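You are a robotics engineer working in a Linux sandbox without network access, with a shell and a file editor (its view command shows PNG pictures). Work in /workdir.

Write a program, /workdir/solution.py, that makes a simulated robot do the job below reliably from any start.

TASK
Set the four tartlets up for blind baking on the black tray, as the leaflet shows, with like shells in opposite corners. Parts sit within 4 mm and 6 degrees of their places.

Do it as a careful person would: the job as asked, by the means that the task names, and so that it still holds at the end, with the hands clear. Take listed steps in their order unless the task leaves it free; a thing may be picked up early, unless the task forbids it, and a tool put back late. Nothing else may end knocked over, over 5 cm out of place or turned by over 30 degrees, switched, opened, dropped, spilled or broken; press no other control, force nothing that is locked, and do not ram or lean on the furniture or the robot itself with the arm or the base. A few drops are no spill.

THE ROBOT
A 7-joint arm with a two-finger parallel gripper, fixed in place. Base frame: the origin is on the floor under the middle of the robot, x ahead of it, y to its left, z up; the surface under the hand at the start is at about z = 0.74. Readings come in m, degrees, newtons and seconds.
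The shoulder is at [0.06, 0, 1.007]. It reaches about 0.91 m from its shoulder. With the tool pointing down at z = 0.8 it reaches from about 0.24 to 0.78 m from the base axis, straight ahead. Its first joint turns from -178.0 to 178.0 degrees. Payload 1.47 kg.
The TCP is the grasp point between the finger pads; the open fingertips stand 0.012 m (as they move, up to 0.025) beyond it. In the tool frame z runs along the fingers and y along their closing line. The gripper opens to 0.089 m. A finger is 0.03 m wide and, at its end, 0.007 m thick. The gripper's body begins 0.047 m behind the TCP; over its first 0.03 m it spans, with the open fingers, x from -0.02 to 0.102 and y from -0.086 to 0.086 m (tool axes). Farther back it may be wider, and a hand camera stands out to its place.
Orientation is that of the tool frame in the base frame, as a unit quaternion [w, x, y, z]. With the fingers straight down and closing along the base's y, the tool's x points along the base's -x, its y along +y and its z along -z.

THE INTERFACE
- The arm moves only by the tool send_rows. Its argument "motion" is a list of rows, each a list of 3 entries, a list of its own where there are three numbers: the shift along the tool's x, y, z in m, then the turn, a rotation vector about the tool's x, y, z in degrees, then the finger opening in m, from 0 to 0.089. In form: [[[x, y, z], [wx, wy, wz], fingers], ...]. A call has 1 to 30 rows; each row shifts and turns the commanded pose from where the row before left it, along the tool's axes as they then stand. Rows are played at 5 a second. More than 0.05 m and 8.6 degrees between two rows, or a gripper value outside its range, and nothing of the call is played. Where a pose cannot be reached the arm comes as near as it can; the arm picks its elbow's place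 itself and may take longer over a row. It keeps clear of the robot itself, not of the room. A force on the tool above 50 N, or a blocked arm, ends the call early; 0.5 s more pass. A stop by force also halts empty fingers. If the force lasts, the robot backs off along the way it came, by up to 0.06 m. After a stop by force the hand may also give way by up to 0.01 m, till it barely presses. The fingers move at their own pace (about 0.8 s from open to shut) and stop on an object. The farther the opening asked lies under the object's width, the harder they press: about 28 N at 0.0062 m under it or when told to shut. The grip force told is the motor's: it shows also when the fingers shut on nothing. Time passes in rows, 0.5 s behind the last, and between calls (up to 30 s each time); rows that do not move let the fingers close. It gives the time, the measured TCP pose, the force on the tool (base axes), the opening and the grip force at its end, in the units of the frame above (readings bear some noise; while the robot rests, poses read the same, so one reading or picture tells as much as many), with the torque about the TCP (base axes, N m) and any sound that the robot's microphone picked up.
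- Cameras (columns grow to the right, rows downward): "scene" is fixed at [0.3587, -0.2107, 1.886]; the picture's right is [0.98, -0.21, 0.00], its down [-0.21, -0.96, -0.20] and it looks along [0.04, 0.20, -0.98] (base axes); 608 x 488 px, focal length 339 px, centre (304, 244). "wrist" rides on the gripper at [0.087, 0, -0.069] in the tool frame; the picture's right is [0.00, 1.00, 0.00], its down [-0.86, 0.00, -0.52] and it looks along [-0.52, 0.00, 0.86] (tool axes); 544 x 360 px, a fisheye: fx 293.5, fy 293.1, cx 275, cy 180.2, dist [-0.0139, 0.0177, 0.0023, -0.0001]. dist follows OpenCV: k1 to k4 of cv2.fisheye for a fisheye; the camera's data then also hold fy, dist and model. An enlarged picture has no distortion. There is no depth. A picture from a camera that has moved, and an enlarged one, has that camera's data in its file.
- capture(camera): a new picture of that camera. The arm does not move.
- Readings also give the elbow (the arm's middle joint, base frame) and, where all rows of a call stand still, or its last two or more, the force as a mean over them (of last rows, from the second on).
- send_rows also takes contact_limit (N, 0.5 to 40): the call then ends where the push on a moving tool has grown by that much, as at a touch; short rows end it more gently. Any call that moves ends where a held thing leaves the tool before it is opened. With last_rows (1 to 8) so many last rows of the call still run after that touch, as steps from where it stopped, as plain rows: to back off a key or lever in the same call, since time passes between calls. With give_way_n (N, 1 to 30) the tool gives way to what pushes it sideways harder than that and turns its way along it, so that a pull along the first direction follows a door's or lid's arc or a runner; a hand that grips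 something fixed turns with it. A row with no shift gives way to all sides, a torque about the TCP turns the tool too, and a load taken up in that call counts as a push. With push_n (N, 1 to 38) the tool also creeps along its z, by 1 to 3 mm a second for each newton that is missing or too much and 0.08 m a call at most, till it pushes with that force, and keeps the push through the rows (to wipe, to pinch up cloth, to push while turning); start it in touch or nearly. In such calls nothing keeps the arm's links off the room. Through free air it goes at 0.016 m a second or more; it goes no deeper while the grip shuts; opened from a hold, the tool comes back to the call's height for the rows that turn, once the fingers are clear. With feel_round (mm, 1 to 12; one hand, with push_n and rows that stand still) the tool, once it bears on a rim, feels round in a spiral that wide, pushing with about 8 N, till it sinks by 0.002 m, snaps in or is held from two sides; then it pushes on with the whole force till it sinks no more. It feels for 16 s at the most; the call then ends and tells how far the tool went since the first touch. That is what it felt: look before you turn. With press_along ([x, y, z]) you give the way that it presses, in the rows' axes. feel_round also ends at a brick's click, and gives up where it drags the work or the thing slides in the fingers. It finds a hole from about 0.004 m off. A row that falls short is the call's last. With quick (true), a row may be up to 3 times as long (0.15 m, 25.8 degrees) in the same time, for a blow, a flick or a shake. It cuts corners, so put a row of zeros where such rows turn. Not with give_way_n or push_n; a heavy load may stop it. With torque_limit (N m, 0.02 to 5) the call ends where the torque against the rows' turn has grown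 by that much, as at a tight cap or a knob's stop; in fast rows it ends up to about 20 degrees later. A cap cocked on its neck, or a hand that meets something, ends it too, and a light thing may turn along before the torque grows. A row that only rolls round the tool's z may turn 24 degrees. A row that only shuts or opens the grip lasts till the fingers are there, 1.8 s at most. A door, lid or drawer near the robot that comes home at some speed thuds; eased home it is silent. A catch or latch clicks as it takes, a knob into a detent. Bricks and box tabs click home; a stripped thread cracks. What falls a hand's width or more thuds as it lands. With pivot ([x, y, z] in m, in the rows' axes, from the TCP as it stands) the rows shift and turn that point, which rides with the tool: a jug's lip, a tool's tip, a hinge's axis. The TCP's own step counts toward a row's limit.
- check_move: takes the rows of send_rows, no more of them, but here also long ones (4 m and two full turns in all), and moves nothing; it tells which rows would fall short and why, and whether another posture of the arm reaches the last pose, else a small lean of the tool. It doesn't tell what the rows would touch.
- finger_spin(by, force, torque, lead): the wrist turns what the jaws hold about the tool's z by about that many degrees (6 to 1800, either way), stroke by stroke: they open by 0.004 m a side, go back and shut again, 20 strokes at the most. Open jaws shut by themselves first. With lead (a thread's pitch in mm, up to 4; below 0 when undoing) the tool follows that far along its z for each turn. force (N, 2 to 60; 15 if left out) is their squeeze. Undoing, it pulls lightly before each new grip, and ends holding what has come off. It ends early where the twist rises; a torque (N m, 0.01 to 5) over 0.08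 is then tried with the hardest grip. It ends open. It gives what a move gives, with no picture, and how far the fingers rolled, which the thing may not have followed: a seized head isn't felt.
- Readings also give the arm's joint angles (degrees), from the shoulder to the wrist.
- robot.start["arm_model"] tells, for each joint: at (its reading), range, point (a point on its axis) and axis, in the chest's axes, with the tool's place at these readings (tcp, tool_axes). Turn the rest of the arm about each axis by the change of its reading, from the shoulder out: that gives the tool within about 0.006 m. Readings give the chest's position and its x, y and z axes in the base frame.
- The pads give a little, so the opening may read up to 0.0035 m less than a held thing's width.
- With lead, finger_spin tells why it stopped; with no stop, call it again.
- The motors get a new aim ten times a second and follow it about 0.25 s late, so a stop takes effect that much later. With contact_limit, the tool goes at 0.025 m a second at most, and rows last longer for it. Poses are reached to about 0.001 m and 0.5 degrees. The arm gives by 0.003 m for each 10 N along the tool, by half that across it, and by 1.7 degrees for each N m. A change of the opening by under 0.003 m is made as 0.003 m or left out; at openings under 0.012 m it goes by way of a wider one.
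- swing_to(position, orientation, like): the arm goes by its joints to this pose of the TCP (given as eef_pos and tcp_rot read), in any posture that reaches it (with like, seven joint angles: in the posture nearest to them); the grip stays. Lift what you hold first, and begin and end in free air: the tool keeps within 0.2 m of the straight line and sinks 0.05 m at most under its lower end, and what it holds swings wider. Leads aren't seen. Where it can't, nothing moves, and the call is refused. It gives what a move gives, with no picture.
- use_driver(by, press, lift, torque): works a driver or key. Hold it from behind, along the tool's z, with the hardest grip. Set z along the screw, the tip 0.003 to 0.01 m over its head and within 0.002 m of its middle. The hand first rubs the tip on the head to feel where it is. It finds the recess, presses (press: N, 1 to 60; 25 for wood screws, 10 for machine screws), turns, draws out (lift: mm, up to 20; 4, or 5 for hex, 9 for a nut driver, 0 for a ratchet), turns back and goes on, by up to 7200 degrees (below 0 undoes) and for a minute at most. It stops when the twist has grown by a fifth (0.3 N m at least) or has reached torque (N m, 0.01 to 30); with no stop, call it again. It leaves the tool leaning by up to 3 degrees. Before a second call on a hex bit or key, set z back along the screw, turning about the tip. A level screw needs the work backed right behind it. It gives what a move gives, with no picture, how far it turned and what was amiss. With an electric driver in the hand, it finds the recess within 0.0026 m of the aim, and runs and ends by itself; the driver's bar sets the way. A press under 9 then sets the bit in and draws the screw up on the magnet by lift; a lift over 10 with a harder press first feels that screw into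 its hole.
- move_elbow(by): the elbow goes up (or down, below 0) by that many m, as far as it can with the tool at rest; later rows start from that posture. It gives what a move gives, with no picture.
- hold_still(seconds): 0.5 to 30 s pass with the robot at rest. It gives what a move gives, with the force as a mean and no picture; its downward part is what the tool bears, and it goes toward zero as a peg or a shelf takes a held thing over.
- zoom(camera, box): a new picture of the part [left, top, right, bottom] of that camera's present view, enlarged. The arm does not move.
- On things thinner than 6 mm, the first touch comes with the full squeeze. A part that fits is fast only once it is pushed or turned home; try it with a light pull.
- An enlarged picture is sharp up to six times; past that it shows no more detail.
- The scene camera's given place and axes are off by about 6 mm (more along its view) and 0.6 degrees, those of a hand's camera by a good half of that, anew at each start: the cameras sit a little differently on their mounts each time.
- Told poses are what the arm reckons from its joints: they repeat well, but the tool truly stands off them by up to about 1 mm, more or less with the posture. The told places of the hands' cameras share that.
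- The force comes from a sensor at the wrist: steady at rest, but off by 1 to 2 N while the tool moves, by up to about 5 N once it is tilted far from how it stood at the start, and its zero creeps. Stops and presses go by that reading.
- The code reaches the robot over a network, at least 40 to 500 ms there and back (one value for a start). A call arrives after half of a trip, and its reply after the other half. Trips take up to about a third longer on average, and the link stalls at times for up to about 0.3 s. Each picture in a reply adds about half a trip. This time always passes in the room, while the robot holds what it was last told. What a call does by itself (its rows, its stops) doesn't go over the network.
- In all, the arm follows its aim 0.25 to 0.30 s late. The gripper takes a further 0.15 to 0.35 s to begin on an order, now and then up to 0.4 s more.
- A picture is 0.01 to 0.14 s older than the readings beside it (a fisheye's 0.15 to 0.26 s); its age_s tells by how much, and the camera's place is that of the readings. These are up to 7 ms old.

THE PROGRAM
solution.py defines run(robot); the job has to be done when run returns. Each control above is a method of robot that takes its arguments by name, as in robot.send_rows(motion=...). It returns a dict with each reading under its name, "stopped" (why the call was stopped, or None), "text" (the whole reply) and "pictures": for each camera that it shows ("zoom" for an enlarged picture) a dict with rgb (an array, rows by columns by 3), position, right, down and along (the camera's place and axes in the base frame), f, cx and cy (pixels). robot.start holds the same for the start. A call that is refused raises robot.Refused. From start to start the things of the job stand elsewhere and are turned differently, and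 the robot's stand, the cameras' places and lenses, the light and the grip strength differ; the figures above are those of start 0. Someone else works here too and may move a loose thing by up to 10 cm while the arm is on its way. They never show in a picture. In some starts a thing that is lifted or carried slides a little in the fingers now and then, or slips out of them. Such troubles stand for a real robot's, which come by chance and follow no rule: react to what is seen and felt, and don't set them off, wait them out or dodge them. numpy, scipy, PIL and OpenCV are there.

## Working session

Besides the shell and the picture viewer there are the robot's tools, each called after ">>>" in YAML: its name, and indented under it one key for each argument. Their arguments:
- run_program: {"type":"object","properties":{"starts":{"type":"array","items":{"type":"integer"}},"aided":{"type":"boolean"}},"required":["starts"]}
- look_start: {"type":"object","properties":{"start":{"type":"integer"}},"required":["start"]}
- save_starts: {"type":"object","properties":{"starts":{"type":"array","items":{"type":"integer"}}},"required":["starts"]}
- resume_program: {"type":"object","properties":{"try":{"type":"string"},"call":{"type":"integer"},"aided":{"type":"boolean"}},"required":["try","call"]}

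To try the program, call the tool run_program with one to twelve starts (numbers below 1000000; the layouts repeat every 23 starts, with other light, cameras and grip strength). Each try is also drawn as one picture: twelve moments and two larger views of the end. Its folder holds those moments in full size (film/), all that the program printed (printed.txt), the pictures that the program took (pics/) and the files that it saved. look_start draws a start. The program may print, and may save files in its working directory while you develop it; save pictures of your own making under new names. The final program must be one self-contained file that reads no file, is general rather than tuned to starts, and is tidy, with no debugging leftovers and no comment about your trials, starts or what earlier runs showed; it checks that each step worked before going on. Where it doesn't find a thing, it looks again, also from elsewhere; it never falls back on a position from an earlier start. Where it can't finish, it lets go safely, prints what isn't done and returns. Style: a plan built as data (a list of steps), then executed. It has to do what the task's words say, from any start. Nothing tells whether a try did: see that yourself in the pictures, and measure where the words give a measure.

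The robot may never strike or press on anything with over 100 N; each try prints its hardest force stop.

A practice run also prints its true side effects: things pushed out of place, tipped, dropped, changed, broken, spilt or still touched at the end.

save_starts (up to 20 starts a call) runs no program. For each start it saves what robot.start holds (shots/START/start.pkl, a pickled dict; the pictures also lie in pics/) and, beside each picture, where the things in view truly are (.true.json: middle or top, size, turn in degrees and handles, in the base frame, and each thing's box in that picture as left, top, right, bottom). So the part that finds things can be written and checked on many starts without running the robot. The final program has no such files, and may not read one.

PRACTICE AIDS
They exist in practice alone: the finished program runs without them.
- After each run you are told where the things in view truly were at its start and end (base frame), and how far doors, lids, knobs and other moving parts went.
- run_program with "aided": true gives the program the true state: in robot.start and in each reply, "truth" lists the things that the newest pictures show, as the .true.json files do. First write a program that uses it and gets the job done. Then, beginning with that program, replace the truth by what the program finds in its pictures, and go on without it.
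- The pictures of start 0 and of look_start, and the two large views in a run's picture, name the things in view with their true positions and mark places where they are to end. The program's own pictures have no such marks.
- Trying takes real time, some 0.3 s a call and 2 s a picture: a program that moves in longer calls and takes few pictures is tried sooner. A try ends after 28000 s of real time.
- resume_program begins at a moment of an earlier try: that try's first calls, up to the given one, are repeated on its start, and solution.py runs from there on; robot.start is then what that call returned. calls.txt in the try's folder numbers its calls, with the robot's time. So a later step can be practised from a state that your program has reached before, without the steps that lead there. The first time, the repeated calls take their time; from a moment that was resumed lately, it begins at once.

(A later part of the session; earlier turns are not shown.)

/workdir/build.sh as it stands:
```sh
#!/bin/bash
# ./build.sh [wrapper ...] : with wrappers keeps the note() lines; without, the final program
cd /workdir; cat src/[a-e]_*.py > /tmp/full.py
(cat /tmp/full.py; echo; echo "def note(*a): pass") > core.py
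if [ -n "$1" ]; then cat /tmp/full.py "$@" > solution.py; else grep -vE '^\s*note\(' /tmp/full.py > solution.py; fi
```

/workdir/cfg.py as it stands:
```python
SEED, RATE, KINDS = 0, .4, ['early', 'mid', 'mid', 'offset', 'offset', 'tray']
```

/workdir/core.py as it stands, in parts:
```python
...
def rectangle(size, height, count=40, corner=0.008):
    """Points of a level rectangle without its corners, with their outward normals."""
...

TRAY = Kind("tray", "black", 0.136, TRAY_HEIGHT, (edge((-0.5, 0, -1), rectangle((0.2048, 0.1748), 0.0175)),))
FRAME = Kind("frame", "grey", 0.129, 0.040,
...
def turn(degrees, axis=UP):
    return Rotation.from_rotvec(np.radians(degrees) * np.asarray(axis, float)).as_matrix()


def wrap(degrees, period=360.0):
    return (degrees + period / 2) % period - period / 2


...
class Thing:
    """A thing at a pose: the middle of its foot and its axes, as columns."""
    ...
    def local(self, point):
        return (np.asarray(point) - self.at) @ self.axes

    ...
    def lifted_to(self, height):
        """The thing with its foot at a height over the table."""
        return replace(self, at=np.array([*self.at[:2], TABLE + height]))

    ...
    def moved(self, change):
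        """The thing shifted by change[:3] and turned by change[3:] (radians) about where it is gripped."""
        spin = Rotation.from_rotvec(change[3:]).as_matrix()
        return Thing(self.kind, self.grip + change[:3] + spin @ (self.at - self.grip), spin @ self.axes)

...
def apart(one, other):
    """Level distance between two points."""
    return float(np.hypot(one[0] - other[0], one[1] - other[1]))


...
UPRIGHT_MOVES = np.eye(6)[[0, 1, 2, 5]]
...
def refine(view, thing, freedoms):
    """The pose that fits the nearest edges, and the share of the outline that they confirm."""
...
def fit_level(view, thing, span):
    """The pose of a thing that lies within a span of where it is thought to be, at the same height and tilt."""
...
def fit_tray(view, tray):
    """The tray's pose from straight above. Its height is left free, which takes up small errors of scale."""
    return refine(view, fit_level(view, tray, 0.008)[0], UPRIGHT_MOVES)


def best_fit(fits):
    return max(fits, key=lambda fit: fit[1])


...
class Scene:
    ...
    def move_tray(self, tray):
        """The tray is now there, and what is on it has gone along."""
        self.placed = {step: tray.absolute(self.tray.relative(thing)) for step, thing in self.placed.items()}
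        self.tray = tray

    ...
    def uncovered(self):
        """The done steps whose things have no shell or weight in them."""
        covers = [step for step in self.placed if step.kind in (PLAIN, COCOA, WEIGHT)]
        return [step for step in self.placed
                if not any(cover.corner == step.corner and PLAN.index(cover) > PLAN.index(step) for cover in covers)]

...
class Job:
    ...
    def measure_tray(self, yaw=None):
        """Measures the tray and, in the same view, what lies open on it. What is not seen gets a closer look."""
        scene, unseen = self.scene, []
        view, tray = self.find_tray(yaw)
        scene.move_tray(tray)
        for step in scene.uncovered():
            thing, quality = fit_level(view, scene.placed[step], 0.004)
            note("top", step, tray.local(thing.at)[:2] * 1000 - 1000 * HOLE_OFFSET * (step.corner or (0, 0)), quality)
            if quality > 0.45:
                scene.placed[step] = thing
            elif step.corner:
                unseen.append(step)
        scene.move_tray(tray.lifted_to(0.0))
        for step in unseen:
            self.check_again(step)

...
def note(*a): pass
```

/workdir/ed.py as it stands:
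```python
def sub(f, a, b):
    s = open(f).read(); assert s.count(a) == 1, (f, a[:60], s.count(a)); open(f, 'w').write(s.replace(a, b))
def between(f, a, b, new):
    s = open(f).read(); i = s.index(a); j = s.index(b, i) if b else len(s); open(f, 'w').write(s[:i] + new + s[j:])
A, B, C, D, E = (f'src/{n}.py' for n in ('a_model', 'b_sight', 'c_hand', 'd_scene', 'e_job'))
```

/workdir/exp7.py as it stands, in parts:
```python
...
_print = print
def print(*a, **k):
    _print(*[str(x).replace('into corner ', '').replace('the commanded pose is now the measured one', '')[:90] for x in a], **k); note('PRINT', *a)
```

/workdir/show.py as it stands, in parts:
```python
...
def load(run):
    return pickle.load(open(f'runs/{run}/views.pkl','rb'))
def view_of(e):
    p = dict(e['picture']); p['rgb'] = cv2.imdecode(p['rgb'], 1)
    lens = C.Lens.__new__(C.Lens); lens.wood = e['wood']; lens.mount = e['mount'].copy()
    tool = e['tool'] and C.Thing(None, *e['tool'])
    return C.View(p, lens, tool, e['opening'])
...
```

View /tmp/m.png

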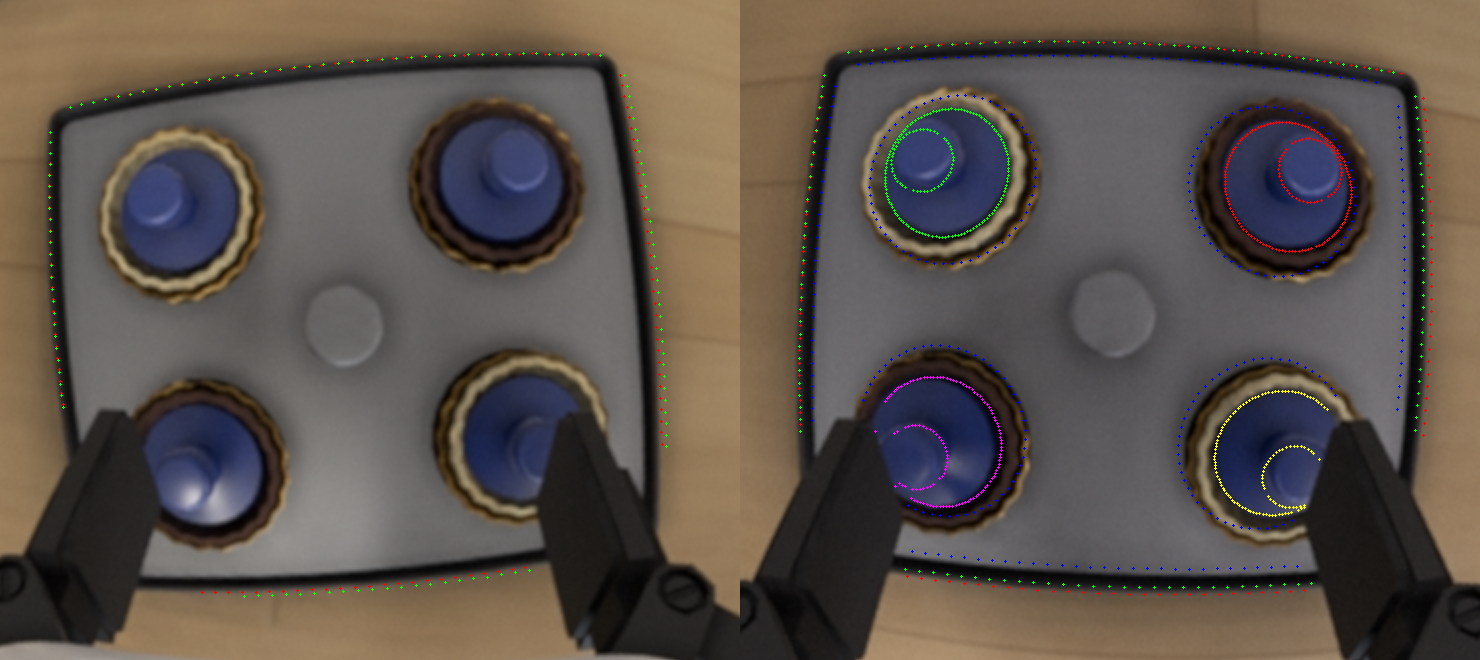

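```bash
cd /workdir && python3 - <<'E'
from ed import *
sub(A, 'rectangle((0.2048, 0.1748), 0.0175)', 'rectangle((0.2027, 0.1728), 0.0175)')
sub(B, '''    return refine(view, fit_level(view, tray, 0.008)[0], UPRIGHT_MOVES)''', '''    starts = (fit_level(view, tray.lifted_to(height), 0.008)[0] for height in (0.0, -0.0015, 0.0015))
    tray, quality = best_fit(refine(view, start, UPRIGHT_MOVES) for start in starts)
    note("tray", tray.at, quality)
    return tray.lifted_to(0.0), quality''')
sub(E, '''        scene.move_tray(tray.lifted_to(0.0))
''', '')
sub(E, '''        for step in scene.uncovered():
''', '''        for step in scene.uncovered():
''')
E
./build.sh; cat > t16.py <<'E'
import show, glob, numpy as np, core as C, collections
R=[];Q=collections.defaultdict(list); rng=np.random.default_rng(0)
for d in sorted(glob.glob('runs/024*')+glob.glob('runs/022*')):
    for n,e in enumerate(show.load(d[5:])):
        fs=[f for f in e['fits'] if f[0]=='TRAY']
        x=[x for x in e['truth'] or [] if 'tray' in x['name']]
        if not fs or not x: continue
        v=show.view_of(e); t=C.Thing(C.TRAY,np.array(x[0]['centre']),C.turn(x[0]['yaw'])).lifted_to(0)
        if C.apart(v.eye,t.at)>.03: continue
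        out=[]; C.note=lambda *a: out.append(a)
        a,q=C.fit_tray(v,t.moved(np.r_[rng.uniform(-.005,.005,2),0,0,0,rng.uniform(-.03,.03)]))
        R.append((q,(out[-1][1][2]-.74)*1000,C.apart(a.at,t.at)*1000,abs(C.wrap(a.yaw-t.yaw))))
        for f in e['fits']:
            if f[5]=='measure_tray' and f[0] not in('TRAY',):
                k=getattr(C,f[0]); th,q=C.fit_level(v,C.Thing(k,f[1],f[2]).lifted_to(k.seat),.004); l=a.local(th.at)[:2]
                Q[f[0]].append((q,(np.hypot(*l)-np.hypot(*C.HOLE_OFFSET))*1000))
print(len(R)); print(np.round(np.percentile(R,[0,10,50,90,100],axis=0),2))
for k,r in Q.items(): r=np.array(r); print(k,np.round(np.percentile(r[:,0],[0,10,50]),2),round(r[:,1].mean(),1))
E
python3 t16.py
```

```text
58
[[ 0.98 -0.8   0.1   0.01]
 [ 0.99 -0.55  0.27  0.08]
 [ 1.   -0.19  0.43  0.34]
 [ 1.    1.26  2.14  0.44]
 [ 1.    1.81  2.42  0.47]]
FRAME [0.56 0.62 0.68] -65.2
TIN [0.55 0.6  0.7 ] -0.4
BOTTOM [0.76 0.8  0.97] 0.2
COCOA [0.5  0.52 0.59] -0.7
PLAIN [0.8  0.82 0.87] 0.1
WEIGHT [0.39 0.47 0.62] 0.2
```

```bash
cd /workdir; cp -r src tmp/src_v5; echo "SEED, RATE, KINDS = 0, .4, ['early', 'mid', 'mid', 'offset', 'tray', 'early', 'mid', 'offset']" > cfg.py; cat >> exp7.py <<'E'
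_pr2 = print; _last = [None]
def print(*a, **k):
    s = ' '.join(map(str, a)); note('PRINT', s)
    if s.endswith(': slip'): return
    for x, y in (('into corner ', ''), ('INJECT ', '!'), ('is not where it was seen', 'NOTSEEN'), ('lies otherwise than it seemed', 'OTHER'), ('does not sit in its place', 'UNSEATED'), ('the fingers did not close on', 'NOGRIP')): s = s.replace(x, y)
    if s.startswith('!'): s += ' ' + _NOW[1].kind.name.split()[-1]
    elif ': ' in s and not s.startswith(('stop', 'not done', 'Trace')): s = s.split(': ', 1)[1]
    _print(s[:600 if s.startswith('Trace') else 70], end='; ')
E
./build.sh dev.py exp7.py cfg.py
```

```text
(no output)
```

>>> run_program:
  starts: [92,93,94,95]
  aided: true

```text
start 92: the program ran to its end; ended at 1117 s after 482 calls; force stops 0; side effects: none; picture: runs/025_start92/film.png
truly, at the start (base frame, m): baking tray middle [0.599, 0.057, 0.749], turned -86.0 degrees; tin frame middle [0.664, 0.392, 0.76], turned -160.0 degrees; fluted tin middle [0.427, 0.19, 0.749], turned -101.0 degrees; fluted tin middle [0.452, 0.306, 0.749], turned -19.0 degrees; fluted tin middle [0.46, 0.526, 0.749], turned -111.0 degrees; fluted tin middle [0.427, 0.093, 0.749], turned -97.0 degrees; loose bottom middle [0.456, -0.043, 0.755], turned -89.0 degrees; loose bottom middle [0.457, -0.119, 0.755], turned -89.0 degrees; loose bottom middle [0.457, -0.195, 0.755], turned -89.0 degrees; loose bottom middle [0.458, -0.271, 0.755], turned -89.0 degrees; plain tartlet shell middle [0.594, -0.157, 0.749], turned -87.0 degrees; cocoa tartlet shell middle [0.559, -0.34, 0.749], turned -88.0 degrees; cocoa tartlet shell middle [0.555, -0.456, 0.749], turned -133.0 degrees; plain tartlet shell middle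 [0.45, -0.369, 0.749], turned 80.0 degrees; pie weight middle [0.746, -0.06, 0.757], turned -103.0 degrees; pie weight middle [0.535, -0.252, 0.757], turned -86.0 degrees
truly, at the end (base frame, m): baking tray middle [0.596, 0.058, 0.749], turned -86.0 degrees; tin frame middle [0.595, 0.059, 0.764], turned 94.0 degrees; fluted tin middle [0.551, 0.108, 0.753], turned -140.0 degrees; fluted tin middle [0.452, 0.306, 0.749], turned -19.0 degrees; fluted tin middle [0.46, 0.526, 0.749], turned -111.0 degrees; fluted tin middle [0.483, 0.11, 0.759], turned -107.0 degrees; loose bottom middle [0.456, -0.043, 0.755], turned -89.0 degrees; loose bottom middle [0.457, -0.119, 0.755], turned -89.0 degrees; loose bottom middle [0.457, -0.195, 0.755], turned -89.0 degrees; loose bottom middle [0.458, -0.271, 0.755], turned -89.0 degrees; plain tartlet shell middle [0.594, -0.157, 0.749], turned -87.0 degrees; cocoa tartlet shell middle [0.559, -0.34, 0.749], turned -88.0 degrees; cocoa tartlet shell middle [0.555, -0.456, 0.749], turned -133.0 degrees; plain tartlet shell middle [0.45, -0.369, 0.749], turned 80.0 degrees; pie weight middle [0.746, -0.06, 0.757], turned -103.0 degrees; pie weight middle [0.535, -0.252, 0.757], turned -86.0 degrees
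!mid 0.7 tin; the tin NOTSEEN; the tin NOTSEEN; the tin NOTSEEN; the tin NOTSEEN; the tin NOTSEEN; the tin NOTSEEN; the tin NOTSEEN; the tin NOTSEEN; NOGRIP the tin; the hand was stopped in row 2: the held thing left the tool; the comma; the tin NOTSEEN; the hand cannot reach its pose; stopping: tin (-1, 1) failed 12 times; not done: tin (-1, 1); tin (-1, -1); tin (1, -1); loose bottom (1, 1);;

start 93: the program ran to its end; ended at 541 s after 268 calls; force stops 0; side effects: none; picture: runs/025_start93/film.png
truly, at the start (base frame, m): baking tray middle [0.571, 0.082, 0.749], turned -90.0 degrees; tin frame middle [0.62, 0.368, 0.76], turned 146.0 degrees; fluted tin middle [0.394, 0.364, 0.749], turned 133.0 degrees; fluted tin middle [0.409, 0.237, 0.749], turned -50.0 degrees; fluted tin middle [0.405, 0.525, 0.749], turned 142.0 degrees; fluted tin middle [0.419, 0.111, 0.749], turned 150.0 degrees; loose bottom middle [0.373, -0.115, 0.755], turned -79.0 degrees; loose bottom middle [0.388, -0.19, 0.755], turned -79.0 degrees; loose bottom middle [0.402, -0.265, 0.755], turned -79.0 degrees; loose bottom middle [0.416, -0.339, 0.755], turned -79.0 degrees; plain tartlet shell middle [0.397, 0.008, 0.749], turned 143.0 degrees; cocoa tartlet shell middle [0.521, -0.188, 0.749], turned 171.0 degrees; cocoa tartlet shell middle [0.496, -0.314, 0.749], turned -99.0 degrees; plain tartlet shell middle [0.633, -0.251, 0.749], turned 85.0 degrees; pie weight middle [0.477, -0.098, 0.757], turned 78.0 degrees; pie weight middle [0.621, -0.135, 0.757], turned 35.0 degrees
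truly, at the end (base frame, m): baking tray middle [0.571, 0.082, 0.749], turned -90.0 degrees; tin frame middle [0.571, 0.082, 0.764], turned 90.0 degrees; fluted tin middle [0.613, 0.03, 0.753], turned 89.0 degrees; fluted tin middle [0.529, 0.03, 0.753], turned -54.0 degrees; fluted tin middle [0.613, 0.135, 0.753], turned 108.0 degrees; fluted tin middle [0.53, 0.134, 0.753], turned 126.0 degrees; loose bottom middle [0.504, 0.087, 0.757], turned -24.0 degrees; loose bottom middle [0.53, 0.134, 0.747], turned -8.0 degrees; loose bottom middle [0.53, 0.031, 0.747], turned -19.0 degrees; loose bottom middle [0.612, 0.029, 0.747], turned -13.0 degrees; plain tartlet shell middle [0.397, 0.008, 0.749], turned 143.0 degrees; cocoa tartlet shell middle [0.521, -0.188, 0.749], turned 171.0 degrees; cocoa tartlet shell middle [0.496, -0.314, 0.749], turned -99.0 degrees; plain tartlet shell middle [0.633, -0.251, 0.749], turned 85.0 degrees; pie weight middle [0.477, -0.098, 0.757], turned 78.0 degrees; pie weight middle [0.621, -0.135, 0.757], turned 35.0 degrees
!mid 0.3 tin; !tray tin; the hole NOTSEEN; !mid 0.9 bottom; the loose bottom NOTSEEN; !offset loose bottom 7 bottom; [tilt 19 caught]; the loose bottom UNSEATED; [tilt 19 caught]; the loose bottom is out of reach; the loose bottom is out of reach; the loose bottom is out of reach; the loose bottom is out of reach; the loose bottom is out of reach; the loose bottom is out of reach; the loose bottom is out of reach; the loose bottom is out of reach; the loose bottom is out of reach; the loose bottom is out of reach; the loose bottom is out of reach; the loose bottom is out of reach; stopping: loose bottom (1, -1) failed 12 times; not done: loose bottom (1, -1); cocoa shell (1, 1); plain shell (-1, 1;

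start 94: the program ran to its end; ended at 193 s after 89 calls; force stops 0; side effects: none; picture: runs/025_start94/film.png
truly, at the start (base frame, m): baking tray middle [0.426, 0.327, 0.749], turned 133.0 degrees; tin frame middle [0.246, 0.549, 0.76], turned -23.0 degrees; fluted tin middle [0.08, 0.464, 0.749], turned -43.0 degrees; fluted tin middle [0.142, 0.388, 0.749], turned 40.0 degrees; fluted tin middle [0.019, 0.613, 0.749], turned -95.0 degrees; fluted tin middle [0.247, 0.295, 0.749], turned -58.0 degrees; loose bottom middle [0.453, 0.117, 0.755], turned -52.0 degrees; loose bottom middle [0.499, 0.057, 0.755], turned -52.0 degrees; loose bottom middle [0.546, -0.003, 0.755], turned -52.0 degrees; loose bottom middle [0.592, -0.063, 0.755], turned -52.0 degrees; plain tartlet shell middle [0.352, 0.192, 0.749], turned -24.0 degrees; cocoa tartlet shell middle [0.815, 0.062, 0.749], turned 82.0 degrees; cocoa tartlet shell middle [0.611, 0.066, 0.749], turned -145.0 degrees; plain tartlet shell middle [0.57, 0.195, 0.749], turned 167.0 degrees; pie weight middle [0.647, 0.282, 0.757], turned -5.0 degrees; pie weight middle [0.704, 0.222, 0.757], turned 122.0 degrees
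truly, at the end (base frame, m): baking tray middle [0.426, 0.327, 0.749], turned 133.0 degrees; tin frame middle [0.386, 0.4, 0.773], turned -40.0 degrees; fluted tin middle [0.08, 0.464, 0.749], turned -43.0 degrees; fluted tin middle [0.142, 0.388, 0.749], turned 40.0 degrees; fluted tin middle [0.019, 0.613, 0.749], turned -95.0 degrees; fluted tin middle [0.247, 0.295, 0.749], turned -58.0 degrees; loose bottom middle [0.453, 0.117, 0.755], turned -52.0 degrees; loose bottom middle [0.499, 0.057, 0.755], turned -52.0 degrees; loose bottom middle [0.546, -0.003, 0.755], turned -52.0 degrees; loose bottom middle [0.592, -0.063, 0.755], turned -52.0 degrees; plain tartlet shell middle [0.352, 0.192, 0.749], turned -24.0 degrees; cocoa tartlet shell middle [0.815, 0.062, 0.749], turned 82.0 degrees; cocoa tartlet shell middle [0.611, 0.066, 0.749], turned -145.0 degrees; plain tartlet shell middle [0.57, 0.195, 0.749], turned 167.0 degrees; pie weight middle [0.647, 0.282, 0.757], turned -5.0 degrees; pie weight middle [0.704, 0.222, 0.757], turned 122.0 degrees
!mid 0.7 frame; the frame NOTSEEN; the frame NOTSEEN; the frame NOTSEEN; the frame NOTSEEN; the frame is out of reach; the frame is out of reach; the frame is out of reach; the frame is out of reach; the frame is out of reach; the frame is out of reach; the frame is out of reach; stopping: frame into the tray failed 12 times; not done: frame into the tray; tin (1, 1); tin (-1, 1); tin (-1, -1); ;

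start 95: the program ran to its end; ended at 751 s after 377 calls; force stops 0; side effects: none; picture: runs/025_start95/film.png
truly, at the start (base frame, m): baking tray middle [0.602, 0.243, 0.749], turned 89.0 degrees; tin frame middle [0.597, 0.492, 0.76], turned -79.0 degrees; fluted tin middle [0.426, 0.511, 0.749], turned 132.0 degrees; fluted tin middle [0.391, 0.264, 0.749], turned -111.0 degrees; fluted tin middle [0.427, 0.647, 0.749], turned -33.0 degrees; fluted tin middle [0.433, 0.398, 0.749], turned 90.0 degrees; loose bottom middle [0.398, 0.16, 0.755], turned -94.0 degrees; loose bottom middle [0.393, 0.085, 0.755], turned -94.0 degrees; loose bottom middle [0.388, 0.009, 0.755], turned -94.0 degrees; loose bottom middle [0.382, -0.067, 0.755], turned -94.0 degrees; plain tartlet shell middle [0.461, -0.016, 0.749], turned -15.0 degrees; cocoa tartlet shell middle [0.579, -0.083, 0.749], turned 96.0 degrees; cocoa tartlet shell middle [0.396, -0.209, 0.749], turned 4.0 degrees; plain tartlet shell middle [0.703, -0.09, 0.749], turned 63.0 degrees; pie weight middle [0.473, 0.146, 0.757], turned 0.0 degrees; pie weight middle [0.631, 0.022, 0.757], turned 5.0 degrees
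truly, at the end (base frame, m): baking tray middle [0.602, 0.243, 0.749], turned 89.0 degrees; tin frame middle [0.603, 0.243, 0.764], turned -91.0 degrees; fluted tin middle [0.643, 0.189, 0.753], turned 89.0 degrees; fluted tin middle [0.562, 0.296, 0.753], turned -143.0 degrees; fluted tin middle [0.646, 0.293, 0.753], turned -74.0 degrees; fluted tin middle [0.562, 0.191, 0.753], turned 70.0 degrees; loose bottom middle [0.645, 0.293, 0.747], turned -143.0 degrees; loose bottom middle [0.644, 0.188, 0.747], turned -150.0 degrees; loose bottom middle [0.562, 0.297, 0.747], turned -140.0 degrees; plain tartlet shell middle [0.562, 0.191, 0.756], turned 16.0 degrees; cocoa tartlet shell middle [0.644, 0.188, 0.756], turned 179.0 degrees; cocoa tartlet shell middle [0.562, 0.297, 0.756], turned 34.0 degrees; plain tartlet shell middle [0.645, 0.294, 0.756], turned 53.0 degrees; pie weight middle [0.563, 0.296, 0.768], turned 13.0 degrees; pie weight middle [0.645, 0.189, 0.768], turned 20.0 degrees; pie weight middle [0.646, 0.294, 0.768], turned 37.0 degrees
!mid 0.2 tin; !offset loose bottom 4 bottom; [tilt 13 caught]; the loose bottom UNSEATED; [tilt 13 caught]; !offset loose bottom 7 bottom; [tilt 17 caught]; the loose bottom UNSEATED; [tilt 17 caught]; !offset cocoa shell 6 shell; !mid 0.1 shell; !mid 0.2 shell; !mid 0.8 shell; the plain shell OTHER; !early 0.4 weight; the four tartlets are set up;
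```

```bash
cd /workdir && ls && cat build.sh && wc -l src/*.py
```

```text
acc.py
build.sh
c1.py
c2.py
cfg.py
cfg0.py
core.py
dev.py
ds.py
ed.py
exp1.py
exp2.py
exp3.py
exp4.py
exp5.py
exp6.py
exp7.py
far.py
fe.py
layouts.pkl
lib0.py
m1.py
m2.py
m3.py
meas.py
mont.py
pics
runs
shots
show.py
slides.py
solution.py
src
start0
t1.py
t10.py
t11.py
t12.py
t13.py
t14.py
t15.py
t16.py
t2.py
t3.py
t4.py
t5.py
t6.py
t7.py
t8.py
t9.py
tab.py
tab2.py
tmp
tr.py
trayfit.py
trayfit2.py
#!/bin/bash
# ./build.sh [wrapper ...] : with wrappers keeps the note() lines; without, the final program
cd /workdir; cat src/[a-e]_*.py > /tmp/full.py
(cat /tmp/full.py; echo; echo "def note(*a): pass") > core.py
if [ -n "$1" ]; then cat /tmp/full.py "$@" > solution.py; else grep -vE '^\s*note\(' /tmp/full.py > solution.py; fi
  192 src/a_model.py
  316 src/b_sight.py
  199 src/c_hand.py
  230 src/d_scene.py
  451 src/e_job.py
 1388 total
```

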